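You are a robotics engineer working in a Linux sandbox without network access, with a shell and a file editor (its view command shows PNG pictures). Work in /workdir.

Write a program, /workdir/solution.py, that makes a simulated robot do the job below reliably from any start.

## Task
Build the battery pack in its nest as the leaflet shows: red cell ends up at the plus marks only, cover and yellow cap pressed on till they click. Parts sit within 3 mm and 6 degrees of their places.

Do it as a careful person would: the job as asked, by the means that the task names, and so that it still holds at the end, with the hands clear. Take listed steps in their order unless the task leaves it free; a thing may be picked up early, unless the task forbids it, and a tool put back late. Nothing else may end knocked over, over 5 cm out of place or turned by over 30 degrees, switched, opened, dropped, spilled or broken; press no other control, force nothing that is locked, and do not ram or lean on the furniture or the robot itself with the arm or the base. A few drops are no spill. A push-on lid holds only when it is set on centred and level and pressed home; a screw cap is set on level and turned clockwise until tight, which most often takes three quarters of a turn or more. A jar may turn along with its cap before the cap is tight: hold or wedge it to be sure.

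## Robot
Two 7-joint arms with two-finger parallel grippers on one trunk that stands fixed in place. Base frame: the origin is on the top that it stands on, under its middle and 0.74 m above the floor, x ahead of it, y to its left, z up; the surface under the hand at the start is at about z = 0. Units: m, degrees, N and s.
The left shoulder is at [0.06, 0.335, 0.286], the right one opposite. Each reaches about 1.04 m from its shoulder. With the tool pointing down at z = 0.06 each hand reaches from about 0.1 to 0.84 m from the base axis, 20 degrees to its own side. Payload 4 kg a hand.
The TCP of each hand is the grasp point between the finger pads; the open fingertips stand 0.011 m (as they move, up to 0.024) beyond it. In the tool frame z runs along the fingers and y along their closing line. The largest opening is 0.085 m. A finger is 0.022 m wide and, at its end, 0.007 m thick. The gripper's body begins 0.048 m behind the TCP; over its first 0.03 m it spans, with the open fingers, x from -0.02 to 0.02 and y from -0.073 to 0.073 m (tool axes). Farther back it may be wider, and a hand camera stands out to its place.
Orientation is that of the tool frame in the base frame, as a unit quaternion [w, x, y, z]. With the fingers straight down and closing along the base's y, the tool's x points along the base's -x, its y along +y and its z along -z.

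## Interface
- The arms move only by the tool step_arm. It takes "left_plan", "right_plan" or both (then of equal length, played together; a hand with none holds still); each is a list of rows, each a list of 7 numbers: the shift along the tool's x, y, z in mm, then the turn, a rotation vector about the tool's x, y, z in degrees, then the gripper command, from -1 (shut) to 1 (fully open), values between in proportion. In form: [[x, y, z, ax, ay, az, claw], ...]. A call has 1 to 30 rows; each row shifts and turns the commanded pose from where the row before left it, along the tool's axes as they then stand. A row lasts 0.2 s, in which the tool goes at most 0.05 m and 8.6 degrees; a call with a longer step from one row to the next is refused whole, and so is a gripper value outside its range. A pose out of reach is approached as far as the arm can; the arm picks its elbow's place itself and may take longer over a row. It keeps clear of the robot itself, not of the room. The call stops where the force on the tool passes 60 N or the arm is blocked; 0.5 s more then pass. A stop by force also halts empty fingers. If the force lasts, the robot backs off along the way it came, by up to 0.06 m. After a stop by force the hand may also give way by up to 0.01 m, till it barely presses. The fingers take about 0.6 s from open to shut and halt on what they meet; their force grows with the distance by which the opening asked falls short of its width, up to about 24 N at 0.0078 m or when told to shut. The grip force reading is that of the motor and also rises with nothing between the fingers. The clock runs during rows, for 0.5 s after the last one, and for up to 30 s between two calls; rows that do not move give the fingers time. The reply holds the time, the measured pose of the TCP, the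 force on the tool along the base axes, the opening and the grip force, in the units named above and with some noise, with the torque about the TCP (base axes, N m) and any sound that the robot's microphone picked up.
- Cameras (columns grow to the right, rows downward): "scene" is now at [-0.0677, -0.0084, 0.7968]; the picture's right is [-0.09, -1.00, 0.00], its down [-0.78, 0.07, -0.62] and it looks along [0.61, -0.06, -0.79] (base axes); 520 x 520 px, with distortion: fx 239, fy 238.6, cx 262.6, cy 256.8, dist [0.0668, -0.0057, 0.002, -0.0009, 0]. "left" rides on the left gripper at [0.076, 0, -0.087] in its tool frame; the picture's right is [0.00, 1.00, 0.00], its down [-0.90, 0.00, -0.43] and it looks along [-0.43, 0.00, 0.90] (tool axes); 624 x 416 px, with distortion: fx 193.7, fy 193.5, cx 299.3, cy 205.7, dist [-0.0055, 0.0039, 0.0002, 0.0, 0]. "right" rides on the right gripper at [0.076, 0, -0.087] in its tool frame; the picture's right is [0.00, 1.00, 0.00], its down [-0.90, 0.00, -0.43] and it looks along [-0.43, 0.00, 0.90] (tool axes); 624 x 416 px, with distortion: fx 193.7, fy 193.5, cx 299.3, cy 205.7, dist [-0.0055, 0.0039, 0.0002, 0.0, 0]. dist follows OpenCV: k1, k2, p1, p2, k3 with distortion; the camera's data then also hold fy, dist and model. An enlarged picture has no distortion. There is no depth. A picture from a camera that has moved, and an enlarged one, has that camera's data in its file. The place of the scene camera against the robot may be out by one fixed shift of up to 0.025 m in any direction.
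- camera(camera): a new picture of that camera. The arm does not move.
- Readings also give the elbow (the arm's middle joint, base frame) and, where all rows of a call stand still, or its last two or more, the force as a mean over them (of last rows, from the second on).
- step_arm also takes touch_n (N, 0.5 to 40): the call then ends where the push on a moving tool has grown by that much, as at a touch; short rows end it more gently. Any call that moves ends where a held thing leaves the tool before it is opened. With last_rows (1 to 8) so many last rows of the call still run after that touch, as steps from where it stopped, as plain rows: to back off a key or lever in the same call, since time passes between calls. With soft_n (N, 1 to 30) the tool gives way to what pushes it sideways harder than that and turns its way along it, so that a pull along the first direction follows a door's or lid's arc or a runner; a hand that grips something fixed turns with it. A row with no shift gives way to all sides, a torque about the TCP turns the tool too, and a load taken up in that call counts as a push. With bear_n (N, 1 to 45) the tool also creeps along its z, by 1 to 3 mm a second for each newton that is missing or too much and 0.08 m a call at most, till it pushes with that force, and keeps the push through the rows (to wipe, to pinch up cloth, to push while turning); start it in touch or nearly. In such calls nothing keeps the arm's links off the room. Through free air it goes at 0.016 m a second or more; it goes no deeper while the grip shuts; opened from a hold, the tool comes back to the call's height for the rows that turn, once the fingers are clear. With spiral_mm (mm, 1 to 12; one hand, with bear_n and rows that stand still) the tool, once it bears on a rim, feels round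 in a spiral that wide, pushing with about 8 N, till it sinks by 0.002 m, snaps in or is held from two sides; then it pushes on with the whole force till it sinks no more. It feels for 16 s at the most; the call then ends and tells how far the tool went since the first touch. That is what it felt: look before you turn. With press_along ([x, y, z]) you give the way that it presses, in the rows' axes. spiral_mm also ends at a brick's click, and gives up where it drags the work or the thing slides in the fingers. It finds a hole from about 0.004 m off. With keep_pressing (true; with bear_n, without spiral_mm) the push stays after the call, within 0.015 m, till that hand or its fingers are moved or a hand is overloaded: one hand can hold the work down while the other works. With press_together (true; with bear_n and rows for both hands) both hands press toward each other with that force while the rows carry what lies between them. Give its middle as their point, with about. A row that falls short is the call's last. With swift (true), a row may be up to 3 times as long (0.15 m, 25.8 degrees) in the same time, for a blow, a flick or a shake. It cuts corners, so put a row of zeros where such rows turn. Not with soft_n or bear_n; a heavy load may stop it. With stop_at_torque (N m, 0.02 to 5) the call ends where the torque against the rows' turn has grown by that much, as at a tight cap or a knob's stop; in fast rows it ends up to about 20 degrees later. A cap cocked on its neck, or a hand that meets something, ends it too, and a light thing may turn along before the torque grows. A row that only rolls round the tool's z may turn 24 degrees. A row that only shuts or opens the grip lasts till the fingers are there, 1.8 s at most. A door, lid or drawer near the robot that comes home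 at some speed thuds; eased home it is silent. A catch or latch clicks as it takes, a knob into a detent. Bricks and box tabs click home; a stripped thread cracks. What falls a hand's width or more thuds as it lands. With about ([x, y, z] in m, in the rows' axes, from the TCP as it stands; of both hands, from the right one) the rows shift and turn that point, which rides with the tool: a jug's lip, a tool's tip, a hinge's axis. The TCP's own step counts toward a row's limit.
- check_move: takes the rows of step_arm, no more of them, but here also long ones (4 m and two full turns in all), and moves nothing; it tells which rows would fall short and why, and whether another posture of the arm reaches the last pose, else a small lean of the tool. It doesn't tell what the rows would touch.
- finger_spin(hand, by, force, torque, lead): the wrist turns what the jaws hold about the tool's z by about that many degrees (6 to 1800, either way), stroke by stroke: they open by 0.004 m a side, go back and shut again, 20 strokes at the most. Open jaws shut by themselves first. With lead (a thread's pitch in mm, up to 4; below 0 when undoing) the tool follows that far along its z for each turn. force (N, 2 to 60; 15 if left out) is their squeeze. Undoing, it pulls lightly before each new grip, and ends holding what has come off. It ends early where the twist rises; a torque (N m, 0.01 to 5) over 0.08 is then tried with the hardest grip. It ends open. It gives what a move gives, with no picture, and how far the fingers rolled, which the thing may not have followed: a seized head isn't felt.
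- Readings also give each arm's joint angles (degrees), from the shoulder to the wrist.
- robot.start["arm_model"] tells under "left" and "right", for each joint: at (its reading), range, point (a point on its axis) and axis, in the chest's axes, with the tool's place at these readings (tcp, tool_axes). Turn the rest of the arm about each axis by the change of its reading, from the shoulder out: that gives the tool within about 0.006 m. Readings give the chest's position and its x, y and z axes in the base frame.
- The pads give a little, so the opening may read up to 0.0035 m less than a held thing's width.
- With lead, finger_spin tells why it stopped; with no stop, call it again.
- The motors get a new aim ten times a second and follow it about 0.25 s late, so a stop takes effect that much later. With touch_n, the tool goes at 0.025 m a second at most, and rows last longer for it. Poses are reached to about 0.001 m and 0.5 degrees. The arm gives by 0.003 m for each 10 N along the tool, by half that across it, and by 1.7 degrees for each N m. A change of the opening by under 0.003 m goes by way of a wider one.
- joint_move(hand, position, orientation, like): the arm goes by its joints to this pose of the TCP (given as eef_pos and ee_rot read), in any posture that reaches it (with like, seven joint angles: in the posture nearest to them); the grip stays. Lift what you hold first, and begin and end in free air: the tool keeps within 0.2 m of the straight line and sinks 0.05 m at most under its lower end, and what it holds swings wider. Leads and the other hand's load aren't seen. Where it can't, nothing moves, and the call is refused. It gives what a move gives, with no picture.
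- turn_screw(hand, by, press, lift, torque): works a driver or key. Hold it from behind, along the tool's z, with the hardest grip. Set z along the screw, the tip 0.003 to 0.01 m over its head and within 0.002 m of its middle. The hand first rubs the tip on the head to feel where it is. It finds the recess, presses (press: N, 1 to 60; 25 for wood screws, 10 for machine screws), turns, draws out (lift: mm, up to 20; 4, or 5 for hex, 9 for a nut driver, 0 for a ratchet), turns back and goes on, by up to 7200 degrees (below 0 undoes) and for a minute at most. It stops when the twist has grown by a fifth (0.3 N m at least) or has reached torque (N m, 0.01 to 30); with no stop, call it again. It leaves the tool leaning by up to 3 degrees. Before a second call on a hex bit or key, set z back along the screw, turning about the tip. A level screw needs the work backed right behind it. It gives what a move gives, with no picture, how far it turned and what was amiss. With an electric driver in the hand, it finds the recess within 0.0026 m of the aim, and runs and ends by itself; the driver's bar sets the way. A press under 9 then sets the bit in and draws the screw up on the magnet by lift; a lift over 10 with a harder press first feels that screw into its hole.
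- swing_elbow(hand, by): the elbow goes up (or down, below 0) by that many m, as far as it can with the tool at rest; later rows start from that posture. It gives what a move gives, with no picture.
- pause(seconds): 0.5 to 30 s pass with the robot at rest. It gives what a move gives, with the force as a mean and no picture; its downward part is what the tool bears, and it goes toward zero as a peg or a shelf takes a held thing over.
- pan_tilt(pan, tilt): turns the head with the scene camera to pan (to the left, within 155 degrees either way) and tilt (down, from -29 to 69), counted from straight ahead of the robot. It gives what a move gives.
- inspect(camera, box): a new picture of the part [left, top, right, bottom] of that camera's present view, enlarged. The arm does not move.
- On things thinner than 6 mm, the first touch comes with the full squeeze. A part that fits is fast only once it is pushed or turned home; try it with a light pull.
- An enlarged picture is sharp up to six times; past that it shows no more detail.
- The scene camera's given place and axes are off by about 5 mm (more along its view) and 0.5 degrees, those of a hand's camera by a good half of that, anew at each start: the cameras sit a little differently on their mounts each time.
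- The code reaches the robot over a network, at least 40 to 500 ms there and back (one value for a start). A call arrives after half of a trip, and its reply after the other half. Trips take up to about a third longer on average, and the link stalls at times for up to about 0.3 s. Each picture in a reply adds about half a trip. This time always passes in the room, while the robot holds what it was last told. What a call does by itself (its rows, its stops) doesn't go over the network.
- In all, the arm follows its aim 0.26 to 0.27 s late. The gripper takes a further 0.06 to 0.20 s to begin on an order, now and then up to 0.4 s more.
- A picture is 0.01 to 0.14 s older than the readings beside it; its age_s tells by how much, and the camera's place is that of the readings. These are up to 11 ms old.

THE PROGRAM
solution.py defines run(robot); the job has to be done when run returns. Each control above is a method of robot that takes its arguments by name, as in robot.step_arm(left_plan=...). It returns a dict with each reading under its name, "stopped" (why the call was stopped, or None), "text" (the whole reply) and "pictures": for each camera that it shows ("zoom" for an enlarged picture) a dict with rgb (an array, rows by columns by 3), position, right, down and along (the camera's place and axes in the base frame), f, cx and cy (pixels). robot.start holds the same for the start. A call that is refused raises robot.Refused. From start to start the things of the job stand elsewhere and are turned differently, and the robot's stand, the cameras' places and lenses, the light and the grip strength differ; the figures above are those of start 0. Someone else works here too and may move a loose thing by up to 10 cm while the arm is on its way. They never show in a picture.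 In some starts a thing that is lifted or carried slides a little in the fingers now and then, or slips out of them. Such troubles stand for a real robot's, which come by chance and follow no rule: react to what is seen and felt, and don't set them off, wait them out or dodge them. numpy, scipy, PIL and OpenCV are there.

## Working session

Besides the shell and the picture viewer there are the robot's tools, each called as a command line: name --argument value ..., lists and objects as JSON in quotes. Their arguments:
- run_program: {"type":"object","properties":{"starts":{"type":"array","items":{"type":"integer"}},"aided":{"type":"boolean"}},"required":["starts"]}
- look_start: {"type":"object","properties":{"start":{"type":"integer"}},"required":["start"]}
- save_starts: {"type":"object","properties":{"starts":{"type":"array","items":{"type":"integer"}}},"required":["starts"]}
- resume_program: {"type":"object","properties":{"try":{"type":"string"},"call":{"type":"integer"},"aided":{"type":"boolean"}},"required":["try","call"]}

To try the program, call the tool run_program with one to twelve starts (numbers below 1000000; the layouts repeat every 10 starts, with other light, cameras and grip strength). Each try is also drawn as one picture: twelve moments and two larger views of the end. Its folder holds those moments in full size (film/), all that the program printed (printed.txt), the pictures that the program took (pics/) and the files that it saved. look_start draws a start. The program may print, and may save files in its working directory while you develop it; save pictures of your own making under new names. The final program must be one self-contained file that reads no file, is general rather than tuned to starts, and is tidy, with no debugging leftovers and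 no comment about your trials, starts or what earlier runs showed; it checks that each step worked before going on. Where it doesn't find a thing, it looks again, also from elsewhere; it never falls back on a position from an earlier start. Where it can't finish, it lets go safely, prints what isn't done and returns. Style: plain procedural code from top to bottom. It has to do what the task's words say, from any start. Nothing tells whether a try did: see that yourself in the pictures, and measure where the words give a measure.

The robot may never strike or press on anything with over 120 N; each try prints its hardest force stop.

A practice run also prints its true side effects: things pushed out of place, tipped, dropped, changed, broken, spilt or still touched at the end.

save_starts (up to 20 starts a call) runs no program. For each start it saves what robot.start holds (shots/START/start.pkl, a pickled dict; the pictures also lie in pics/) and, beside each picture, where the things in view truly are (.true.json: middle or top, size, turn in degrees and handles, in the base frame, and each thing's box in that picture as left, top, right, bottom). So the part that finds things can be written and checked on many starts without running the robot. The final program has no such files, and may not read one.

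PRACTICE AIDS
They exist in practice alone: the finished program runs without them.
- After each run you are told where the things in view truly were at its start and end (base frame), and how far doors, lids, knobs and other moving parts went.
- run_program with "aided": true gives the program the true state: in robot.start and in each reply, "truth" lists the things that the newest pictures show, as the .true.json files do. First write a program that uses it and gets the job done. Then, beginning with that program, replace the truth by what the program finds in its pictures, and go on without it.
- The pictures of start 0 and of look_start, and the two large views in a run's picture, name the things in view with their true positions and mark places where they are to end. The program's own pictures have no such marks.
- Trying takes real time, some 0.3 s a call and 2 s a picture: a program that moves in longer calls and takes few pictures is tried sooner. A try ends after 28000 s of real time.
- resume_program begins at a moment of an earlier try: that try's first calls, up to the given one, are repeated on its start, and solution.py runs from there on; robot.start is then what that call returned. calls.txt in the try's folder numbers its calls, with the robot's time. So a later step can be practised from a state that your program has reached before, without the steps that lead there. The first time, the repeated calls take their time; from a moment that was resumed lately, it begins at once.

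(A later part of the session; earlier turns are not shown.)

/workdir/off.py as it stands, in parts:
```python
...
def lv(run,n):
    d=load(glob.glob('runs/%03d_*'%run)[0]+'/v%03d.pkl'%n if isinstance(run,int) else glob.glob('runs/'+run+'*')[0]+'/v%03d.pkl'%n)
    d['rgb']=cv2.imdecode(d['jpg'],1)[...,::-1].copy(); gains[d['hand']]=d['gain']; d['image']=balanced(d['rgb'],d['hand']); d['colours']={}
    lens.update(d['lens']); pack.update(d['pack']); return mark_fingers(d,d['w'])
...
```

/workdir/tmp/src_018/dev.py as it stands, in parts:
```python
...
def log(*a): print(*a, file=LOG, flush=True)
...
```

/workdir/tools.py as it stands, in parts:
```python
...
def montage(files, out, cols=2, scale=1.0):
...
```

run_program --starts '[13,22,24,25,28,29,30,32,34,35,36,38]' --aided true

```text
start 13: the program ran to its end; ended at 648 s after 366 calls; force stops 0; side effects: none; picture: runs/019_start13/film.png
truly, at the start (base frame, m): pack shell middle [0.35, -0.228, 0.012], turned 101.0 degrees; pack cell middle [0.462, -0.216, 0.039], turned 90.0 degrees; pack cell middle [0.462, -0.3, 0.039], turned 90.0 degrees; pack cell middle [0.462, -0.258, 0.039], turned 90.0 degrees; pack cell middle [0.462, -0.342, 0.039], turned 90.0 degrees; pack cell middle [0.462, -0.384, 0.039], turned 90.0 degrees; pack cell middle [0.508, -0.258, 0.039], turned 90.0 degrees; pack cell middle [0.508, -0.216, 0.039], turned 90.0 degrees; pack cell middle [0.508, -0.3, 0.039], turned 90.0 degrees; pack cell middle [0.508, -0.342, 0.039], turned 90.0 degrees; pack cell middle [0.508, -0.384, 0.039], turned 90.0 degrees; cell frame middle [0.327, -0.416, 0.008], turned 122.0 degrees; narrow bus plate middle [0.56, 0.081, 0.012], turned 98.0 degrees; wide bus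 plate middle [0.552, 0.133, 0.012], turned 98.0 degrees; wide bus plate middle [0.543, 0.193, 0.012], turned 98.0 degrees; protection board middle [0.37, 0.169, 0.011], turned 79.0 degrees
truly, at the end (base frame, m): pack shell middle [0.425, -0.05, 0.02], turned 90.0 degrees; pack cell middle [0.413, -0.093, 0.043], turned 89.0 degrees; pack cell middle [0.413, -0.05, 0.043], turned 91.0 degrees; pack cell middle [0.438, -0.071, 0.043], turned 90.0 degrees; pack cell middle [0.438, -0.028, 0.043], turned 90.0 degrees; pack cell middle [0.413, -0.007, 0.043], turned 82.0 degrees; pack cell middle [0.438, -0.093, 0.043], turned 90.0 degrees; pack cell middle [0.413, -0.071, 0.043], turned 90.0 degrees; pack cell middle [0.413, -0.028, 0.043], turned 77.0 degrees; pack cell middle [0.438, -0.05, 0.043], turned 90.0 degrees; pack cell middle [0.438, -0.007, 0.043], turned 90.0 degrees; cell frame middle [0.425, -0.05, 0.074], turned 90.0 degrees; narrow bus plate middle [0.426, -0.093, 0.085], turned 90.0 degrees; wide bus plate middle [0.426, -0.061, 0.085], turned 90.0 degrees; wide bus plate middle [0.426, -0.018, 0.085], turned 90.0 degrees; protection board middle [0.425, -0.051, 0.092], turned 90.0 degrees

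start 22: the program ran to its end; ended at 706 s after 411 calls; force stops 0; side effects: none; picture: runs/019_start22/film.png
truly, at the start (base frame, m): pack shell middle [0.382, -0.235, 0.012], turned 107.0 degrees; pack cell middle [0.462, -0.216, 0.039], turned 90.0 degrees; pack cell middle [0.462, -0.3, 0.039], turned 90.0 degrees; pack cell middle [0.462, -0.258, 0.039], turned 90.0 degrees; pack cell middle [0.462, -0.342, 0.039], turned 90.0 degrees; pack cell middle [0.462, -0.384, 0.039], turned 90.0 degrees; pack cell middle [0.508, -0.258, 0.039], turned 90.0 degrees; pack cell middle [0.508, -0.216, 0.039], turned 90.0 degrees; pack cell middle [0.508, -0.3, 0.039], turned 90.0 degrees; pack cell middle [0.508, -0.342, 0.039], turned 90.0 degrees; pack cell middle [0.508, -0.384, 0.039], turned 90.0 degrees; cell frame middle [0.336, -0.385, 0.008], turned 101.0 degrees; narrow bus plate middle [0.472, 0.159, 0.012], turned 72.0 degrees; wide bus plate middle [0.489, 0.208, 0.012], turned 72.0 degrees; wide bus plate middle [0.508, 0.266, 0.012], turned 72.0 degrees; protection board middle [0.362, 0.177, 0.011], turned 90.0 degrees
truly, at the end (base frame, m): pack shell middle [0.425, -0.05, 0.02], turned 90.0 degrees; pack cell middle [0.412, -0.093, 0.043], turned 90.0 degrees; pack cell middle [0.412, -0.05, 0.043], turned 90.0 degrees; pack cell middle [0.437, -0.071, 0.043], turned 89.0 degrees; pack cell middle [0.437, -0.028, 0.043], turned 89.0 degrees; pack cell middle [0.412, -0.007, 0.043], turned 90.0 degrees; pack cell middle [0.438, -0.093, 0.043], turned 89.0 degrees; pack cell middle [0.412, -0.071, 0.043], turned 90.0 degrees; pack cell middle [0.412, -0.028, 0.043], turned 89.0 degrees; pack cell middle [0.437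, -0.05, 0.043], turned 90.0 degrees; pack cell middle [0.437, -0.007, 0.043], turned 90.0 degrees; cell frame middle [0.425, -0.05, 0.074], turned 90.0 degrees; narrow bus plate middle [0.425, -0.092, 0.085], turned 90.0 degrees; wide bus plate middle [0.425, -0.061, 0.085], turned 90.0 degrees; wide bus plate middle [0.425, -0.018, 0.085], turned 90.0 degrees; protection board middle [0.426, -0.05, 0.092], turned 90.0 degrees
spring: the spring is not to be found
spring: the spring is not to be found
spring: the spring is not to be found
spring: the spring is not to be found
spring: the spring is not to be found
spring: the left hand fell short of its goal
Not finished: the spring could not be set in

start 24: the program ran to its end; ended at 603 s after 355 calls; force stops 0; side effects: none; picture: runs/019_start24/film.png
truly, at the start (base frame, m): pack shell middle [0.386, -0.237, 0.012], turned 83.0 degrees; pack cell middle [0.462, -0.216, 0.039], turned 90.0 degrees; pack cell middle [0.462, -0.3, 0.039], turned 90.0 degrees; pack cell middle [0.462, -0.258, 0.039], turned 90.0 degrees; pack cell middle [0.462, -0.342, 0.039], turned 90.0 degrees; pack cell middle [0.462, -0.384, 0.039], turned 90.0 degrees; pack cell middle [0.508, -0.258, 0.039], turned 90.0 degrees; pack cell middle [0.508, -0.216, 0.039], turned 90.0 degrees; pack cell middle [0.508, -0.3, 0.039], turned 90.0 degrees; pack cell middle [0.508, -0.342, 0.039], turned 90.0 degrees; pack cell middle [0.508, -0.384, 0.039], turned 90.0 degrees; cell frame middle [0.252, -0.367, 0.008], turned 93.0 degrees; narrow bus plate middle [0.55, 0.006, 0.012], turned 91.0 degrees; wide bus plate middle [0.549, 0.058, 0.012], turned 91.0 degrees; wide bus plate middle [0.549, 0.119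, 0.012], turned 91.0 degrees; protection board middle [0.408, 0.138, 0.011], turned 86.0 degrees
truly, at the end (base frame, m): pack shell middle [0.425, -0.049, 0.02], turned 90.0 degrees; pack cell middle [0.413, -0.093, 0.043], turned 90.0 degrees; pack cell middle [0.413, -0.05, 0.043], turned 90.0 degrees; pack cell middle [0.438, -0.071, 0.043], turned 90.0 degrees; pack cell middle [0.438, -0.028, 0.043], turned 90.0 degrees; pack cell middle [0.413, -0.007, 0.043], turned 90.0 degrees; pack cell middle [0.438, -0.092, 0.043], turned 90.0 degrees; pack cell middle [0.413, -0.071, 0.043], turned 89.0 degrees; pack cell middle [0.413, -0.028, 0.043], turned 90.0 degrees; pack cell middle [0.438, -0.049, 0.043], turned 90.0 degrees; pack cell middle [0.438, -0.007, 0.043], turned 90.0 degrees; cell frame middle [0.425, -0.05, 0.074], turned 90.0 degrees; narrow bus plate middle [0.425, -0.093, 0.085], turned 90.0 degrees; wide bus plate middle [0.425, -0.061, 0.085], turned 90.0 degrees; wide bus plate middle [0.425, -0.017, 0.085], turned 90.0 degrees; protection board middle [0.425, -0.049, 0.092], turned 90.0 degrees

start 25: the program ran to its end; ended at 831 s after 486 calls; force stops 0; side effects: none; picture: runs/019_start25/film.png
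truly, at the start (base frame, m): pack shell middle [0.375, -0.123, 0.012], turned 98.0 degrees; pack cell middle [0.462, -0.116, 0.039], turned 90.0 degrees; pack cell middle [0.462, -0.2, 0.039], turned 90.0 degrees; pack cell middle [0.462, -0.158, 0.039], turned 90.0 degrees; pack cell middle [0.462, -0.242, 0.039], turned 90.0 degrees; pack cell middle [0.462, -0.284, 0.039], turned 90.0 degrees; pack cell middle [0.508, -0.158, 0.039], turned 90.0 degrees; pack cell middle [0.508, -0.116, 0.039], turned 90.0 degrees; pack cell middle [0.508, -0.2, 0.039], turned 90.0 degrees; pack cell middle [0.508, -0.242, 0.039], turned 90.0 degrees; pack cell middle [0.508, -0.284, 0.039], turned 90.0 degrees; cell frame middle [0.326, -0.311, 0.008], turned 77.0 degrees; narrow bus plate middle [0.558, 0.243, 0.012], turned 97.0 degrees; wide bus plate middle [0.552, 0.294, 0.012], turned 97.0 degrees; wide bus plate middle [0.544, 0.355, 0.012], turned 97.0 degrees; protection board middle [0.367, 0.227, 0.011], turned 77.0 degrees
truly, at the end (base frame, m): pack shell middle [0.425, 0.05, 0.02], turned 90.0 degrees; pack cell middle [0.413, 0.008, 0.043], turned 46.0 degrees; pack cell middle [0.413, 0.051, 0.043], turned 92.0 degrees; pack cell middle [0.437, 0.029, 0.043], turned 47.0 degrees; pack cell middle [0.438, 0.072, 0.043], turned 101.0 degrees; pack cell middle [0.412, 0.094, 0.043], turned 79.0 degrees; pack cell middle [0.438, 0.008, 0.043], turned 92.0 degrees; pack cell middle [0.412, 0.029, 0.043], turned 46.0 degrees; pack cell middle [0.413, 0.072, 0.043], turned 90.0 degrees; pack cell middle [0.438, 0.051, 0.043], turned 90.0 degrees; pack cell middle [0.438, 0.094, 0.043], turned 101.0 degrees; cell frame middle [0.425, 0.05, 0.074], turned 90.0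 degrees; narrow bus plate middle [0.425, 0.007, 0.085], turned 90.0 degrees; wide bus plate middle [0.425, 0.039, 0.085], turned 90.0 degrees; wide bus plate middle [0.426, 0.081, 0.085], turned 90.0 degrees; protection board middle [0.427, 0.048, 0.092], turned 89.0 degrees
cover: the cover does not go in
cover: the cover is not to be found
cover: the cover is not to be found
cover: the cover is not to be found
cover: the cover is not to be found
cover: the cover is not to be found
Not finished: the cover could not be set in

start 28: the program ran to its end; ended at 320 s after 151 calls; force stops 0; side effects: none; picture: runs/019_start28/film.png
truly, at the start (base frame, m): pack shell middle [0.384, -0.244, 0.012], turned 74.0 degrees; pack cell middle [0.462, -0.216, 0.039], turned 90.0 degrees; pack cell middle [0.462, -0.3, 0.039], turned 90.0 degrees; pack cell middle [0.462, -0.258, 0.039], turned 90.0 degrees; pack cell middle [0.462, -0.342, 0.039], turned 90.0 degrees; pack cell middle [0.462, -0.384, 0.039], turned 90.0 degrees; pack cell middle [0.508, -0.258, 0.039], turned 90.0 degrees; pack cell middle [0.508, -0.216, 0.039], turned 90.0 degrees; pack cell middle [0.508, -0.3, 0.039], turned 90.0 degrees; pack cell middle [0.508, -0.342, 0.039], turned 90.0 degrees; pack cell middle [0.508, -0.384, 0.039], turned 90.0 degrees; cell frame middle [0.275, -0.351, 0.008], turned 71.0 degrees; narrow bus plate middle [0.562, 0.07, 0.012], turned 113.0 degrees; wide bus plate middle [0.542, 0.118, 0.012], turned 113.0 degrees; wide bus plate middle [0.518, 0.174, 0.012], turned 113.0 degrees; protection board middle [0.365, 0.099, 0.011], turned 83.0 degrees
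truly, at the end (base frame, m): pack shell middle [0.428, -0.125, 0.027], turned 89.0 degrees; pack cell middle [0.462, -0.216, 0.039], turned 90.0 degrees; pack cell middle [0.462, -0.3, 0.039], turned 90.0 degrees; pack cell middle [0.462, -0.258, 0.039], turned 90.0 degrees; pack cell middle [0.462, -0.342, 0.039], turned 90.0 degrees; pack cell middle [0.462, -0.384, 0.039], turned 90.0 degrees; pack cell middle [0.508, -0.258, 0.039], turned 90.0 degrees; pack cell middle [0.508, -0.216, 0.039], turned 90.0 degrees; pack cell middle [0.508, -0.3, 0.039], turned 90.0 degrees; pack cell middle [0.508, -0.342, 0.039], turned 90.0 degrees; pack cell middle [0.508, -0.384, 0.039], turned 90.0 degrees; cell frame middle [0.275, -0.351, 0.008], turned 71.0 degrees; narrow bus plate middle [0.562, 0.07, 0.012], turned 113.0 degrees; wide bus plate middle [0.542, 0.118, 0.012], turned 113.0 degrees; wide bus plate middle [0.518, 0.174, 0.012], turned 113.0 degrees; protection board middle [0.365, 0.099, 0.011], turned 83.0 degrees
shell: stopped in row 14 (right hand): the held thing left the tool; the commanded pose is now the measured one
shell: the shell is not to be found
shell: the shell is not to be found
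shell: the shell is not to be found
shell: the shell is not to be found
shell: the shell is not to be found
Not finished: the shell could not be set in

start 29: the program ran to its end; ended at 924 s after 460 calls; force stops 0; side effects: none; picture: runs/019_start29/film.png
truly, at the start (base frame, m): pack shell middle [0.328, -0.332, 0.012], turned 105.0 degrees; pack cell middle [0.462, -0.316, 0.039], turned 90.0 degrees; pack cell middle [0.462, -0.4, 0.039], turned 90.0 degrees; pack cell middle [0.462, -0.358, 0.039], turned 90.0 degrees; pack cell middle [0.462, -0.442, 0.039], turned 90.0 degrees; pack cell middle [0.462, -0.484, 0.039], turned 90.0 degrees; pack cell middle [0.508, -0.358, 0.039], turned 90.0 degrees; pack cell middle [0.508, -0.316, 0.039], turned 90.0 degrees; pack cell middle [0.508, -0.4, 0.039], turned 90.0 degrees; pack cell middle [0.508, -0.442, 0.039], turned 90.0 degrees; pack cell middle [0.508, -0.484, 0.039], turned 90.0 degrees; cell frame middle [0.336, -0.5, 0.008], turned 59.0 degrees; narrow bus plate middle [0.504, -0.004, 0.012], turned 85.0 degrees; wide bus plate middle [0.508, 0.048, 0.012], turned 85.0 degrees; wide bus plate middle [0.513, 0.109, 0.012], turned 85.0 degrees; protection board middle [0.374, 0.059, 0.011], turned 76.0 degrees
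truly, at the end (base frame, m): pack shell middle [0.426, -0.15, 0.02], turned -90.0 degrees; pack cell middle [0.413, -0.192, 0.043], turned 90.0 degrees; pack cell middle [0.413, -0.15, 0.043], turned 91.0 degrees; pack cell middle [0.438, -0.171, 0.043], turned 90.0 degrees; pack cell middle [0.438, -0.128, 0.043], turned 89.0 degrees; pack cell middle [0.413, -0.106, 0.043], turned 90.0 degrees; pack cell middle [0.438, -0.192, 0.043], turned 90.0 degrees; pack cell middle [0.413, -0.171, 0.043], turned 90.0 degrees; pack cell middle [0.413, -0.128, 0.043], turned 89.0 degrees; pack cell middle [0.438, -0.149, 0.043], turned 90.0 degrees; pack cell middle [0.438, -0.107, 0.043], turned 90.0 degrees; cell frame middle [0.426, -0.149, 0.074], turned 90.0 degrees; narrow bus plate middle [0.425, -0.191, 0.085], turned 90.0 degrees; wide bus plate middle [0.425, -0.16, 0.085], turned 90.0 degrees; wide bus plate middle [0.425, -0.117, 0.085], turned 90.0 degrees; protection board middle [0.425, -0.149, 0.092], turned 91.0 degrees
wide plate: the wide plate does not go in

start 30: the program ran to its end; ended at 712 s after 346 calls; force stops 0; side effects: none; picture: runs/019_start30/film.png
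truly, at the start (base frame, m): pack shell middle [0.387, -0.227, 0.012], turned 84.0 degrees; pack cell middle [0.462, -0.216, 0.039], turned 90.0 degrees; pack cell middle [0.462, -0.3, 0.039], turned 90.0 degrees; pack cell middle [0.462, -0.258, 0.039], turned 90.0 degrees; pack cell middle [0.462, -0.342, 0.039], turned 90.0 degrees; pack cell middle [0.462, -0.384, 0.039], turned 90.0 degrees; pack cell middle [0.508, -0.258, 0.039], turned 90.0 degrees; pack cell middle [0.508, -0.216, 0.039], turned 90.0 degrees; pack cell middle [0.508, -0.3, 0.039], turned 90.0 degrees; pack cell middle [0.508, -0.342, 0.039], turned 90.0 degrees; pack cell middle [0.508, -0.384, 0.039], turned 90.0 degrees; cell frame middle [0.355, -0.433, 0.008], turned 55.0 degrees; narrow bus plate middle [0.524, 0.086, 0.012], turned 86.0 degrees; wide bus plate middle [0.528, 0.138, 0.012], turned 86.0 degrees; wide bus plate middle [0.532, 0.198, 0.012], turned 86.0 degrees; protection board middle [0.4, 0.163, 0.011], turned 76.0 degrees
truly, at the end (base frame, m): pack shell middle [0.425, -0.05, 0.02], turned 90.0 degrees; pack cell middle [0.413, -0.093, 0.043], turned 90.0 degrees; pack cell middle [0.413, -0.05, 0.043], turned 90.0 degrees; pack cell middle [0.438, -0.071, 0.043], turned 90.0 degrees; pack cell middle [0.438, -0.028, 0.043], turned 90.0 degrees; pack cell middle [0.413, -0.006, 0.043], turned 98.0 degrees; pack cell middle [0.438, -0.093, 0.043], turned 90.0 degrees; pack cell middle [0.413, -0.071, 0.043], turned 90.0 degrees; pack cell middle [0.413, -0.028, 0.043], turned 90.0 degrees; pack cell middle [0.438, -0.05, 0.043], turned 98.0 degrees; pack cell middle [0.438, -0.007, 0.043], turned 90.0 degrees; cell frame middle [0.425, -0.05, 0.074], turned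 90.0 degrees; narrow bus plate middle [0.426, -0.092, 0.085], turned 90.0 degrees; wide bus plate middle [0.426, -0.06, 0.085], turned 90.0 degrees; wide bus plate middle [0.426, -0.017, 0.085], turned 90.0 degrees; protection board middle [0.426, -0.05, 0.092], turned 90.0 degrees

start 32: the program ran to its end; ended at 715 s after 436 calls; force stops 0; side effects: none; picture: runs/019_start32/film.png
truly, at the start (base frame, m): pack shell middle [0.382, -0.235, 0.012], turned 107.0 degrees; pack cell middle [0.462, -0.216, 0.039], turned 90.0 degrees; pack cell middle [0.462, -0.3, 0.039], turned 90.0 degrees; pack cell middle [0.462, -0.258, 0.039], turned 90.0 degrees; pack cell middle [0.462, -0.342, 0.039], turned 90.0 degrees; pack cell middle [0.462, -0.384, 0.039], turned 90.0 degrees; pack cell middle [0.508, -0.258, 0.039], turned 90.0 degrees; pack cell middle [0.508, -0.216, 0.039], turned 90.0 degrees; pack cell middle [0.508, -0.3, 0.039], turned 90.0 degrees; pack cell middle [0.508, -0.342, 0.039], turned 90.0 degrees; pack cell middle [0.508, -0.384, 0.039], turned 90.0 degrees; cell frame middle [0.336, -0.385, 0.008], turned 101.0 degrees; narrow bus plate middle [0.472, 0.159, 0.012], turned 72.0 degrees; wide bus plate middle [0.489, 0.208, 0.012], turned 72.0 degrees; wide bus plate middle [0.508, 0.266, 0.012], turned 72.0 degrees; protection board middle [0.362, 0.177, 0.011], turned 90.0 degrees
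truly, at the end (base frame, m): pack shell middle [0.425, -0.05, 0.02], turned 90.0 degrees; pack cell middle [0.412, -0.093, 0.043], turned 90.0 degrees; pack cell middle [0.413, -0.05, 0.043], turned 90.0 degrees; pack cell middle [0.438, -0.071, 0.043], turned 90.0 degrees; pack cell middle [0.438, -0.028, 0.043], turned 91.0 degrees; pack cell middle [0.412, -0.007, 0.043], turned 89.0 degrees; pack cell middle [0.437, -0.093, 0.043], turned 90.0 degrees; pack cell middle [0.412, -0.071, 0.043], turned 90.0 degrees; pack cell middle [0.413, -0.028, 0.043], turned 90.0 degrees; pack cell middle [0.438, -0.05, 0.043], turned 90.0 degrees; pack cell middle [0.438, -0.007, 0.043], turned 89.0 degrees; cell frame middle [0.425, -0.05, 0.074], turned 90.0 degrees; narrow bus plate middle [0.425, -0.093, 0.085], turned 91.0 degrees; wide bus plate middle [0.425, -0.06, 0.085], turned 91.0 degrees; wide bus plate middle [0.426, -0.018, 0.085], turned 90.0 degrees; protection board middle [0.425, -0.051, 0.092], turned 90.0 degrees

start 34: the program ran to its end; ended at 600 s after 354 calls; force stops 0; side effects: none; picture: runs/019_start34/film.png
truly, at the start (base frame, m): pack shell middle [0.386, -0.237, 0.012], turned 83.0 degrees; pack cell middle [0.462, -0.216, 0.039], turned 90.0 degrees; pack cell middle [0.462, -0.3, 0.039], turned 90.0 degrees; pack cell middle [0.462, -0.258, 0.039], turned 90.0 degrees; pack cell middle [0.462, -0.342, 0.039], turned 90.0 degrees; pack cell middle [0.462, -0.384, 0.039], turned 90.0 degrees; pack cell middle [0.508, -0.258, 0.039], turned 90.0 degrees; pack cell middle [0.508, -0.216, 0.039], turned 90.0 degrees; pack cell middle [0.508, -0.3, 0.039], turned 90.0 degrees; pack cell middle [0.508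, -0.342, 0.039], turned 90.0 degrees; pack cell middle [0.508, -0.384, 0.039], turned 90.0 degrees; cell frame middle [0.252, -0.367, 0.008], turned 93.0 degrees; narrow bus plate middle [0.55, 0.006, 0.012], turned 91.0 degrees; wide bus plate middle [0.549, 0.058, 0.012], turned 91.0 degrees; wide bus plate middle [0.549, 0.119, 0.012], turned 91.0 degrees; protection board middle [0.408, 0.138, 0.011], turned 86.0 degrees
truly, at the end (base frame, m): pack shell middle [0.425, -0.049, 0.02], turned 90.0 degrees; pack cell middle [0.413, -0.093, 0.043], turned 90.0 degrees; pack cell middle [0.413, -0.049, 0.043], turned 90.0 degrees; pack cell middle [0.438, -0.071, 0.043], turned 90.0 degrees; pack cell middle [0.438, -0.092, 0.043], turned 90.0 degrees; pack cell middle [0.413, -0.071, 0.043], turned 91.0 degrees; pack cell middle [0.413, -0.028, 0.043], turned 90.0 degrees; pack cell middle [0.438, -0.05, 0.043], turned 90.0 degrees; narrow bus plate middle [0.426, -0.092, 0.085], turned 91.0 degrees; wide bus plate middle [0.426, -0.06, 0.085], turned 90.0 degrees; wide bus plate middle [0.426, -0.017, 0.085], turned 90.0 degrees; protection board middle [0.426, -0.05, 0.092], turned 90.0 degrees; latch spring middle [0.427, -0.007, 0.089], turned 1.0 degrees; release key middle [0.426, -0.007, 0.096], turned 91.0 degrees; pack cover middle [0.425, -0.049, 0.067], turned 90.0 degrees; terminal cap middle [0.425, -0.075, 0.105], turned -90.0 degrees

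start 35: the program ran to its end; ended at 749 s after 358 calls; force stops 0; side effects: none; picture: runs/019_start35/film.png
truly, at the start (base frame, m): pack shell middle [0.375, -0.123, 0.012], turned 98.0 degrees; pack cell middle [0.462, -0.116, 0.039], turned 90.0 degrees; pack cell middle [0.462, -0.2, 0.039], turned 90.0 degrees; pack cell middle [0.462, -0.158, 0.039], turned 90.0 degrees; pack cell middle [0.462, -0.242, 0.039], turned 90.0 degrees; pack cell middle [0.462, -0.284, 0.039], turned 90.0 degrees; pack cell middle [0.508, -0.158, 0.039], turned 90.0 degrees; pack cell middle [0.508, -0.116, 0.039], turned 90.0 degrees; pack cell middle [0.508, -0.2, 0.039], turned 90.0 degrees; pack cell middle [0.508, -0.242, 0.039], turned 90.0 degrees; pack cell middle [0.508, -0.284, 0.039], turned 90.0 degrees; cell frame middle [0.326, -0.31, 0.008], turned 77.0 degrees; narrow bus plate middle [0.558, 0.243, 0.012], turned 97.0 degrees; wide bus plate middle [0.552, 0.295, 0.012], turned 97.0 degrees; wide bus plate middle [0.544, 0.355, 0.012], turned 97.0 degrees; protection board middle [0.367, 0.228, 0.011], turned 77.0 degrees
truly, at the end (base frame, m): pack shell middle [0.425, 0.051, 0.02], turned 90.0 degrees; pack cell middle [0.413, 0.007, 0.043], turned 45.0 degrees; pack cell middle [0.413, 0.051, 0.043], turned 90.0 degrees; pack cell middle [0.438, 0.029, 0.043], turned 45.0 degrees; pack cell middle [0.438, 0.072, 0.043], turned 89.0 degrees; pack cell middle [0.413, 0.094, 0.043], turned 90.0 degrees; pack cell middle [0.438, 0.008, 0.043], turned 90.0 degrees; pack cell middle [0.413, 0.029, 0.043], turned 44.0 degrees; pack cell middle [0.413, 0.072, 0.043], turned 90.0 degrees; pack cell middle [0.438, 0.051,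 0.043], turned 90.0 degrees; pack cell middle [0.438, 0.093, 0.043], turned 90.0 degrees; cell frame middle [0.425, 0.051, 0.074], turned 90.0 degrees; narrow bus plate middle [0.425, 0.007, 0.085], turned 90.0 degrees; wide bus plate middle [0.425, 0.039, 0.085], turned 90.0 degrees; wide bus plate middle [0.426, 0.082, 0.085], turned 90.0 degrees; protection board middle [0.425, 0.049, 0.092], turned 91.0 degrees

start 36: the program ran to its end; ended at 760 s after 381 calls; force stops 0; side effects: none; picture: runs/019_start36/film.png
truly, at the start (base frame, m): pack shell middle [0.38, -0.096, 0.012], turned 90.0 degrees; pack cell middle [0.462, -0.116, 0.039], turned 90.0 degrees; pack cell middle [0.462, -0.2, 0.039], turned 90.0 degrees; pack cell middle [0.462, -0.158, 0.039], turned 90.0 degrees; pack cell middle [0.462, -0.242, 0.039], turned 90.0 degrees; pack cell middle [0.462, -0.284, 0.039], turned 90.0 degrees; pack cell middle [0.508, -0.158, 0.039], turned 90.0 degrees; pack cell middle [0.508, -0.116, 0.039], turned 90.0 degrees; pack cell middle [0.508, -0.2, 0.039], turned 90.0 degrees; pack cell middle [0.508, -0.242, 0.039], turned 90.0 degrees; pack cell middle [0.508, -0.284, 0.039], turned 90.0 degrees; cell frame middle [0.366, -0.31, 0.008], turned 90.0 degrees; narrow bus plate middle [0.483, 0.256, 0.012], turned 78.0 degrees; wide bus plate middle [0.494, 0.307, 0.012], turned 78.0 degrees; wide bus plate middle [0.506, 0.367, 0.012], turned 78.0 degrees; protection board middle [0.365, 0.255, 0.011], turned 93.0 degrees
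truly, at the end (base frame, m): pack shell middle [0.425, 0.05, 0.02], turned 90.0 degrees; pack cell middle [0.413, 0.007, 0.043], turned 45.0 degrees; pack cell middle [0.412, 0.05, 0.043], turned 90.0 degrees; pack cell middle [0.438, 0.028, 0.043], turned 45.0 degrees; pack cell middle [0.437, 0.072, 0.043], turned 90.0 degrees; pack cell middle [0.438, 0.007, 0.043], turned 90.0 degrees; pack cell middle [0.413, 0.029, 0.043], turned 45.0 degrees; pack cell middle [0.413, 0.072, 0.043], turned 90.0 degrees; pack cell middle [0.437, 0.05, 0.043], turned 90.0 degrees; pack cell middle [0.438, 0.093, 0.043], turned 90.0 degrees; cell frame middle [0.425, 0.05, 0.074], turned 90.0 degrees; narrow bus plate middle [0.426, 0.007, 0.085], turned 90.0 degrees; wide bus plate middle [0.425, 0.039, 0.085], turned 90.0 degrees; wide bus plate middle [0.424, 0.081, 0.085], turned 90.0 degrees; protection board middle [0.424, 0.049, 0.092], turned 92.0 degrees; latch spring middle [0.433, 0.09, 0.088], turned -26.0 degrees
frame: the frame could not be lifted
spring: the spring does not sit right
spring: the fingers did not close on the spring
spring: the fingers did not close on the spring
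spring: the fingers did not close on the spring
spring: the fingers did not close on the spring
spring: the spring is not to be found
Not finished: the spring could not be set in

start 38: the program ran to its end; ended at 793 s after 449 calls; force stops 0; side effects: none; picture: runs/019_start38/film.png
truly, at the start (base frame, m): pack shell middle [0.384, -0.244, 0.012], turned 74.0 degrees; pack cell middle [0.462, -0.216, 0.039], turned 90.0 degrees; pack cell middle [0.462, -0.3, 0.039], turned 90.0 degrees; pack cell middle [0.462, -0.258, 0.039], turned 90.0 degrees; pack cell middle [0.462, -0.342, 0.039], turned 90.0 degrees; pack cell middle [0.462, -0.384, 0.039], turned 90.0 degrees; pack cell middle [0.508, -0.258, 0.039], turned 90.0 degrees; pack cell middle [0.508, -0.216, 0.039], turned 90.0 degrees; pack cell middle [0.508, -0.3, 0.039], turned 90.0 degrees; pack cell middle [0.508, -0.342, 0.039], turned 90.0 degrees; pack cell middle [0.508, -0.384, 0.039], turned 90.0 degrees; cell frame middle [0.275, -0.351, 0.008], turned 72.0 degrees; narrow bus plate middle [0.562, 0.07, 0.012], turned 113.0 degrees; wide bus plate middle [0.542, 0.118, 0.012], turned 113.0 degrees; wide bus plate middle [0.518, 0.174, 0.012], turned 113.0 degrees; protection board middle [0.365, 0.099, 0.011], turned 83.0 degrees
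truly, at the end (base frame, m): pack shell middle [0.425, -0.05, 0.02], turned 90.0 degrees; pack cell middle [0.413, -0.093, 0.043], turned 90.0 degrees; pack cell middle [0.413, -0.05, 0.043], turned 90.0 degrees; pack cell middle [0.438, -0.072, 0.043], turned 90.0 degrees; pack cell middle [0.438, -0.029, 0.043], turned 90.0 degrees; pack cell middle [0.413, -0.007, 0.043], turned 91.0 degrees; pack cell middle [0.438, -0.093, 0.043], turned 90.0 degrees; pack cell middle [0.413, -0.071, 0.043], turned 90.0 degrees; pack cell middle [0.413, -0.028, 0.043], turned 90.0 degrees; pack cell middle [0.438, -0.05, 0.043], turned 90.0 degrees; pack cell middle [0.438, -0.007, 0.043], turned 94.0 degrees; cell frame middle [0.425, -0.05, 0.074], turned 90.0 degrees; narrow bus plate middle [0.425, -0.093, 0.085], turned 90.0 degrees; wide bus plate middle [0.425, -0.061, 0.085], turned 90.0 degrees; wide bus plate middle [0.425, -0.019, 0.085], turned 90.0 degrees; protection board middle [0.425, -0.052, 0.092], turned 91.0 degrees
cell 5: the cell 5 could not be lifted
cell 10: the cell 10 could not be lifted
cover: stopped in row 8 (left hand): the held thing left the tool; the commanded pose is now the measured one
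cover: the cover is not to be found
cover: the cover is not to be found
cover: the cover is not to be found
cover: the cover is not to be found
cover: the cover is not to be found
Not finished: the cover could not be set in
```

```bash
cd /workdir; cat > lg.sh <<'E'
for d in runs/$1; do echo "== $d"; awk '/ call [0-9]+ t /{part=$1" "$2} /SLID|>>|Error|RETRY/{print substr(part,1,10) "|" substr($0,1,150)}' $d/log.txt | grep -v "heard: snap" | sed 's/; the commanded.*//; s/  */ /g' | head -${2:-8}; done
E
sh lg.sh '019_*' 7
```

```text
== runs/019_start13
cell 1| hold v18 [-0.2 -0. 8.2] [0.2 0.1 0. ] 0.99 SLID truth-est [-0.3 0.2 0.2] tilt 0
cell 3| hold v24 [-0.4 -0.3 9.9] [ 0.5 -0.4 -0. ] 1.00 SLID truth-est [0.5 0.5 0.4] tilt 1
cell 2| hold v39 [ 0.5 1.4 -0.3] [-1.2 0.4 -0. ] 0.99 SLID truth-est [-0.1 0. 0. ] tilt 178
spring cal| RETRY measure v69 spring [535.4 243. 0. ][0. 0. 0.] -> [535.7 242.9 2.6][0.3 4.2 0. ] 0.66 0.9894736842105263
== runs/019_start22
wide plate| hold v60 [ 1.1 -0.2 -2.2] [ 0.1 1. -0.1] 0.94 SLID truth-est [-0.5 -0.1 -2.5] tilt 0
wide plate| hold v61 [ 1. -0.3 -2.1] [ 0. 0.3 -0.1] 0.94 SLID truth-est [-2. -0.6 -4.6] tilt 1
wide plate| hold v62 [ 1.5 -0.4 -2.9] [ 0.1 0.9 -0.1] 0.94 SLID truth-est [-3.2 -0.9 -7.2] tilt 1
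wide plate| hold v64 [-1.4 0.5 2.9] [-0. -0.8 -0.1] 0.93 SLID truth-est [-2. 0.1 -3.5] tilt 4
wide plate| hold v66 [-1.7 0.6 3.2] [-0.1 0. 0.1] 0.98 SLID truth-est [-0.2 0.4 -0.4] tilt 1
spring cal| RETRY measure v80 spring [411.9 -62.5 0. ][0. 0. 0.] -> [418.4 -69.4 9.6][10. -0.9 0.1] 0.19 0.9816176470588235
spring cal| RETRY <run_path>.Trouble: the spring is not to be found call 328
== runs/019_start24
== runs/019_start25
frame call| hold v50 [-0. -0. 5.4] [-0. 0.5 0. ] 0.57 SLID truth-est [-0.3 0.3 0.2] tilt 0
board call| RETRY measure v65 board [415.9 291.8 0. ][ 0. 0. 82.4] -> [416.2 291.4 0. ][ 0. 0. 82.3] 0.99 0.7131147540983607
spring cal| hold v73 [-0.9 -0. 1.7] [-0. 0.8 0. ] 0.86 SLID truth-est [ 1. -11.2 -24.4] tilt 0
cover call| hold v81 [ 1.2 0. -0.5] [ 0. 0.4 -0.1] 0.14 SLID truth-est [ 0.5 0.6 -67.6] tilt 3
cover call| hold v82 [-6.3 0. 8.5] [ 0. -12.2 0. ] 0.17 SLID truth-est [ 1.6 0.1 -62.2] tilt 0
cover call| hold v83 [ 2.2 -0.1 14.4] [-0.1 -0.7 -0.2] 0.17 SLID truth-est [ 1.5 0.9 -56. ] tilt 0
cover call| hold v84 [ 1.1 0. -0.3] [ 0.1 0.6 -0.2] 0.14 SLID truth-est [ 1.7 -1.2 -71.1] tilt 0
== runs/019_start28
shell call| >> call 38 94.6 stopped in row 14 (right hand): the held thing left the tool
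shell call| RETRY <run_path>.Trouble: stopped in row 14 (right hand): the held thing left the tool
shell call| RETRY measure v19 shell [ 429.6 -122.5 4. ][ 0. 0. 86.7] -> [ 424.7 -120.5 16.3][ 3.2 -2.8 91. ] 0.25 0
shell call| RETRY measure v25 shell [ 426.1 -125. 4. ][ 0. 0. 89.8] -> [ 423.8 -124.6 0.7][ 5.5 -1.4 90.6] 0.31 0
shell call| RETRY <run_path>.Trouble: the shell is not to be found call 61
shell call| RETRY measure v29 shell [ 429.9 -122.3 4. ][ 0. 0. 86.7] -> [ 423.8 -125.2 8.7][ 5.8 0.8 91.3] 0.27 0
shell call| RETRY measure v35 shell [ 425.8 -124.7 0. ][ 0. 0. 89.7] -> [ 426.7 -126.3 13.2][-0.3 -5.7 94.3] 0.31 0
== runs/019_start29
wide plate| hold v59 [ 1.2 -0.7 -3. ] [ 0. 1.4 -0.1] 0.94 SLID truth-est [-1.2 -1. -3.4] tilt 0
wide plate| hold v61 [ 0. -0.2 -0.9] [ 0. -1.3 -0.1] 0.96 SLID truth-est [-1.3 -0.8 -4.1] tilt 5
wide plate| hold v62 [-0.8 0.4 1.3] [-0. -1.8 0.1] 0.95 SLID truth-est [-0.6 -0.7 -3. ] tilt 4
wide plate| hold v64 [ 0.8 -0.3 -1.6] [ 0. 0.6 -0.1] 0.96 SLID truth-est [-1.2 -0.6 -4. ] tilt 0
wide plate| hold v65 [ 1.4 -0.7 -3.3] [ 0. 0.2 -0. ] 0.95 SLID truth-est [-3. -0.9 -7.5] tilt 1
wide plate| hold v68 [ 0.8 -0.2 -1.7] [ 0. 1.1 -0.1] 0.95 SLID truth-est [-3.4 -1.8 -9. ] tilt 0
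wide plate| hold v69 [-0.8 0.3 2.1] [-0.1 0.4 0.1] 0.94 SLID truth-est [-3.1 -0.9 -6.3] tilt 2
== runs/019_start30
shell call| hold v16 [-0.6 -0. 1.8] [ 0.1 -2.6 -0.1] 0.77 SLID truth-est [-0.3 -0.2 -0.6] tilt 3
frame call| hold v50 [-0.1 0.1 2.4] [-0.1 0.1 0.2] 0.51 SLID truth-est [ 0.4 0.1 -0.5] tilt 0
other wide| hold v57 [-0.4 0.2 4.3] [ 0. -0.9 0. ] 1.00 SLID truth-est [ 0.4 -0. 0.4] tilt 1
wide plate| hold v60 [-0.5 0.2 1. ] [-0. 0.5 -0. ] 0.98 SLID truth-est [ 0.8 -0. 0.7] tilt 0
== runs/019_start32
cell 1| hold v19 [-0.9 0.9 0.4] [-0.5 0.1 0. ] 0.97 SLID truth-est [-0.9 0.6 0.3] tilt 1
wide plate| hold v60 [ 1.2 -0.2 -2.9] [0. 0.7 0. ] 0.96 SLID truth-est [-1.1 0. -2.2] tilt 0
wide plate| hold v64 [ 1.9 -0.6 -4.3] [ 0.1 -0.3 -0. ] 0.94 SLID truth-est [-2.8 -1. -7.4] tilt 2
wide plate| hold v68 [ 1. -0.3 -1.9] [ 0. 0.6 -0. ] 0.95 SLID truth-est [-3.7 -1. -9.1] tilt 0
wide plate| hold v69 [-0.9 0.3 1.8] [-0. -0.3 -0. ] 0.94 SLID truth-est [-2.7 -1.2 -6.5] tilt 2
wide plate| hold v70 [ 0.5 -0.2 -1.2] [-0. -0.1 -0. ] 0.94 SLID truth-est [-3.4 -1. -8.5] tilt 2
wide plate| hold v72 [-0.8 0.2 1.5] [-0. -0.4 0. ] 0.94 SLID truth-est [-2.8 -0.3 -6.9] tilt 2
== runs/019_start34
== runs/019_start35
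other wide| hold v60 [-0.7 0.2 1. ] [-0. -0.2 0.1] 0.99 SLID truth-est [0.3 0.8 0.9] tilt 0
spring cal| hold v69 [-2.4 0.1 4.4] [-0. 1.5 0.1] 0.91 SLID truth-est [ 1.1 -13.3 -22.6] tilt 0
== runs/019_start36
cell 3| hold v25 [ 1. -0.2 7.5] [0.3 0.8 0. ] 0.99 SLID truth-est [-0.2 -0.4 0. ] tilt 1
frame call| >> call 207 425.4 stopped in row 5 (right hand): the held thing left the tool
frame call| RETRY <run_path>.Trouble: the frame could not be lifted call 207
board call| hold v66 [0.6 0.1 2.2] [-0. 3. -0.1] 0.86 SLID truth-est [ 0.2 -0.4 0.2] tilt 3
spring cal| RETRY measure v72 spring [517.8 415.2 4. ][0. 0. 0.] -> [514.9 415.5 3.3][0.1 8.4 0.1] 0.62 0.9694656488549618
spring cal| hold v76 [-1.6 0. 3. ] [-0. 1.4 0. ] 0.78 SLID truth-est [ -0.5 -13.2 -23.5] tilt 0
spring cal| hold v77 [-3.4 0. 6. ] [ 0. 1.8 -0. ] 0.76 SLID truth-est [ 0.2 -14.6 -17.1] tilt 0
== runs/019_start38
cell 5| >> call 109 221.7 stopped in row 5 (right hand): the held thing left the tool
cell 5| RETRY <run_path>.Trouble: the cell 5 could not be lifted call 109
cell 10| RETRY <run_path>.Trouble: the cell 10 could not be lifted call 133
spring cal| RETRY measure v73 spring [500.8 220.8 0. ][0. 0. 0.] -> [498.5 220.4 3.6][-0.1 3.2 -0. ] 0.59 0.974169741697417
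spring cal| hold v77 [-1.1 -0. 1.8] [ 0.1 0.4 -0. ] 0.80 SLID truth-est [ -0.7 -11.5 -25.5] tilt 0
cover call| >> call 382 668.5 stopped in row 8 (left hand): the held thing left the tool
cover call| RETRY <run_path>.Trouble: stopped in row 8 (left hand): the held thing left the tool
```

```bash
cd /workdir && grep -A5 "^spring" runs/019_start{13,22,36}/log.txt | cut -c14-150; cat > tmp/a.py <<'E'
exec(open('off.py').read())
ims=[lv('019_start22',60)['rgb'],lv('019_start25',80)['rgb'],lv('019_start25',81)['rgb'],lv('019_start28',18)['rgb'],lv('019_start38',86)['rgb'],lv('019_start22',77)['rgb']]
montage(ims,'tmp/m.png',3,0.85)
E
python tmp/a.py; grep -A9 "^cover" runs/019_start38/log.txt | cut -c1-150; grep -A7 "^cover" runs/019_start25/log.txt | cut -c1-150
```

```text
t13/log.txt:spring call 275 t 494.4
t13/log.txt-  locate v65 spring [536.  242.6   4. ][0. 0. 0.] 0.48
t13/log.txt-  locate v66 spring [517.7 224.6   4. ][0. 0. 0.] 0.00
t13/log.txt-  locate v67 spring [535.4 243.    0. ][0. 0. 0.] 0.53
t13/log.txt-  locate v67 spring [535.5 243.    4. ][0. 0. 0.] 0.53
t13/log.txt-  RETRY measure v69 spring [535.4 243.    0. ][0. 0. 0.] -> [535.7 242.9   2.6][0.3 4.2 0. ] 0.66 0.9894736842105263

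t22/log.txt:spring call 310 t 529.0
t22/log.txt-  locate v72 spring [523.8 313.7   4. ][0. 0. 0.] 0.37
t22/log.txt-  locate v73 spring [507.1 333.    4. ][0. 0. 0.] 0.00
t22/log.txt-  locate v75 spring [411.9 -62.5   0. ][0. 0. 0.] 0.39
t22/log.txt-  locate v75 spring [412.8 -60.    4. ][0. 0. 0.] 0.33
t22/log.txt-  locate v77 spring [411.6  -4.1   0. ][0. 0. 0.] 0.33

t36/log.txt:spring call 292 t 585.8
t36/log.txt-  locate v68 spring [516.4 415.2   4. ][0. 0. 0.] 0.45
t36/log.txt-  locate v69 spring [515.5 415.6   4. ][0. 0. 0.] 0.26
t36/log.txt-  locate v70 spring [517.6 415.2   0. ][0. 0. 0.] 0.47
t36/log.txt-  locate v70 spring [517.8 415.2   4. ][0. 0. 0.] 0.47
t36/log.txt-  RETRY measure v72 spring [517.8 415.2   4. ][0. 0. 0.] -> [514.9 415.5   3.3][0.1 8.4 0.1] 0.62 0.9694656488549618
cover call 374 t 653.0
  locate v89 cover [279.6 305.3   0. ][ 0.   0.  92.1] 0.78
  picked left psi 92 grip [-2.3  0.  64.1] held [14.1  0.  62.1] w 56.2 f 20.3 lean 15
    >> call 382 668.5 stopped in row 8 (left hand): the held thing left the tool; the commanded pose is now the measured one
    stop 382 [305.1 243.2 189.1] [-0.3, 0.4, -0.9] w 0.0001
  RETRY <run_path>.Trouble: stopped in row 8 (left hand): the held thing left the tool; the commanded pose is now the measured one call 382
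  locate v91 cover none 0.00
  RETRY <run_path>.Trouble: the cover is not to be found call 396
  locate v97 cover none 0.00
  RETRY <run_path>.Trouble: the cover is not to be found call 409
cover call 300 t 554.6
  locate v79 cover [320.8 369.    0. ][ 0.   0.  96.8] 0.71
  picked left psi 97 grip [ 0.   0.  61.9] held [ 0.2  0.  61.5] w 56.0 f 33.3 lean 0
  hold v81 [ 1.2  0.  -0.5] [ 0.   0.4 -0.1] 0.14 SLID truth-est [  0.5   0.6 -67.6] tilt 3
    stop 310 [425.6  49.9 180.1] [-0.4, 0.0, -0.3] w 0.056
  hold v82 [-6.3  0.   8.5] [  0.  -12.2   0. ] 0.17 SLID truth-est [  1.6   0.1 -62.2] tilt 0
    stop 313 [425.6  50.2 180. ] [-0.1, -0.3, 0.5] w 0.056
  hold v83 [ 2.2 -0.1 14.4] [-0.1 -0.7 -0.2] 0.17 SLID truth-est [  1.5   0.9 -56. ] tilt 0
```

View /workdir/tmp/m.png

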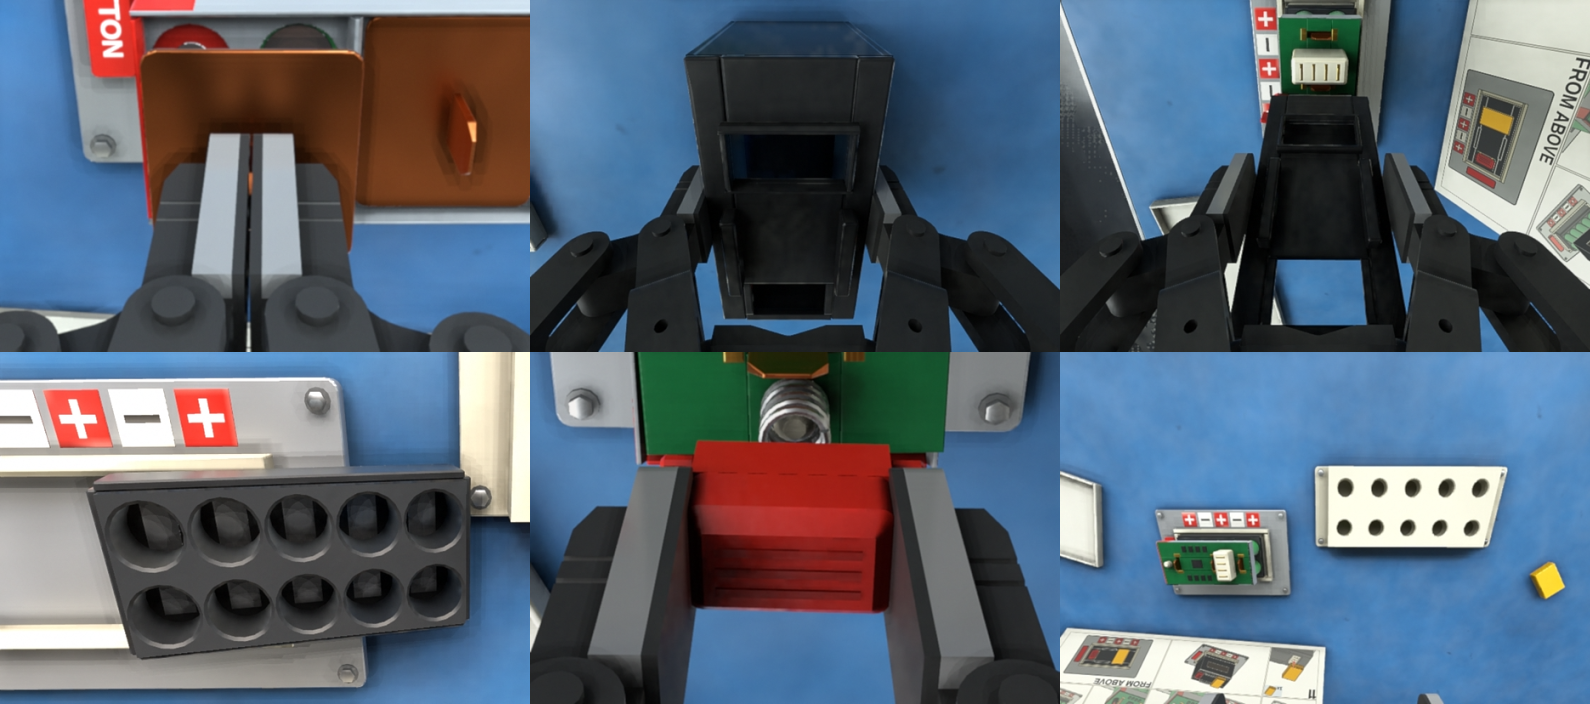

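```bash
cd /workdir && cat > tmp/a.py <<'E'
exec(open('off.py').read())
ims=[lv('019_start38',92)['rgb'],lv('019_start22',73)['rgb'],lv('019_start36',69)['rgb'],lv('019_start36',75)['rgb'],lv('019_start36',77)['rgb'],lv('019_start36',79)['rgb']]
montage(ims,'tmp/m.png',3,0.85)
E
python tmp/a.py; grep -A22 "^spring" runs/019_start36/log.txt | tail -15 | cut -c1-150
```

```text
    stop 316 [425.8  94.3 117.8] [0.9, -0.3, 0.8] w 0.0109
  hold v77 [-3.4  0.   6. ] [ 0.   1.8 -0. ] 0.76 SLID truth-est [  0.2 -14.6 -17.1] tilt 0
    stop 323 [425.4  89.1 119.4] [-0.3, 0.8, 0.3] w 0.0109
  inserted [-0.8 -0.4 -0.6][-0.2 -0.1 -0. ]
  RETRY measure v80 spring [425.1  93.   83. ][ 0.  0. 90.] -> [431.8  90.1  86.5][ 5.   9.3 90.4] 0.41 0.32456140350877194
  RETRY <run_path>.Trouble: the spring does not sit right call 330
  RETRY <run_path>.Trouble: the fingers did not close on the spring call 336
  RETRY <run_path>.Trouble: the fingers did not close on the spring call 343
  RETRY <run_path>.Trouble: the fingers did not close on the spring call 350
  RETRY <run_path>.Trouble: the fingers did not close on the spring call 357
  locate v86 spring [411.1  54.7   0. ][0. 0. 0.] 0.33
  locate v86 spring [411.9  55.5   4. ][0. 0. 0.] 0.28
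  locate v86 spring [458.6 -68.3  87. ][0. 0. 0.] 0.26
  RETRY measure v88 spring [411.1  54.7   0. ][0. 0. 0.] -> [411.5  48.2   8.6][-7.5 -1.1  0.1] 0.19 0.32456140350877194
  locate v89 spring [412.9  28.7   0. ][0. 0. 0.] 0.40
```

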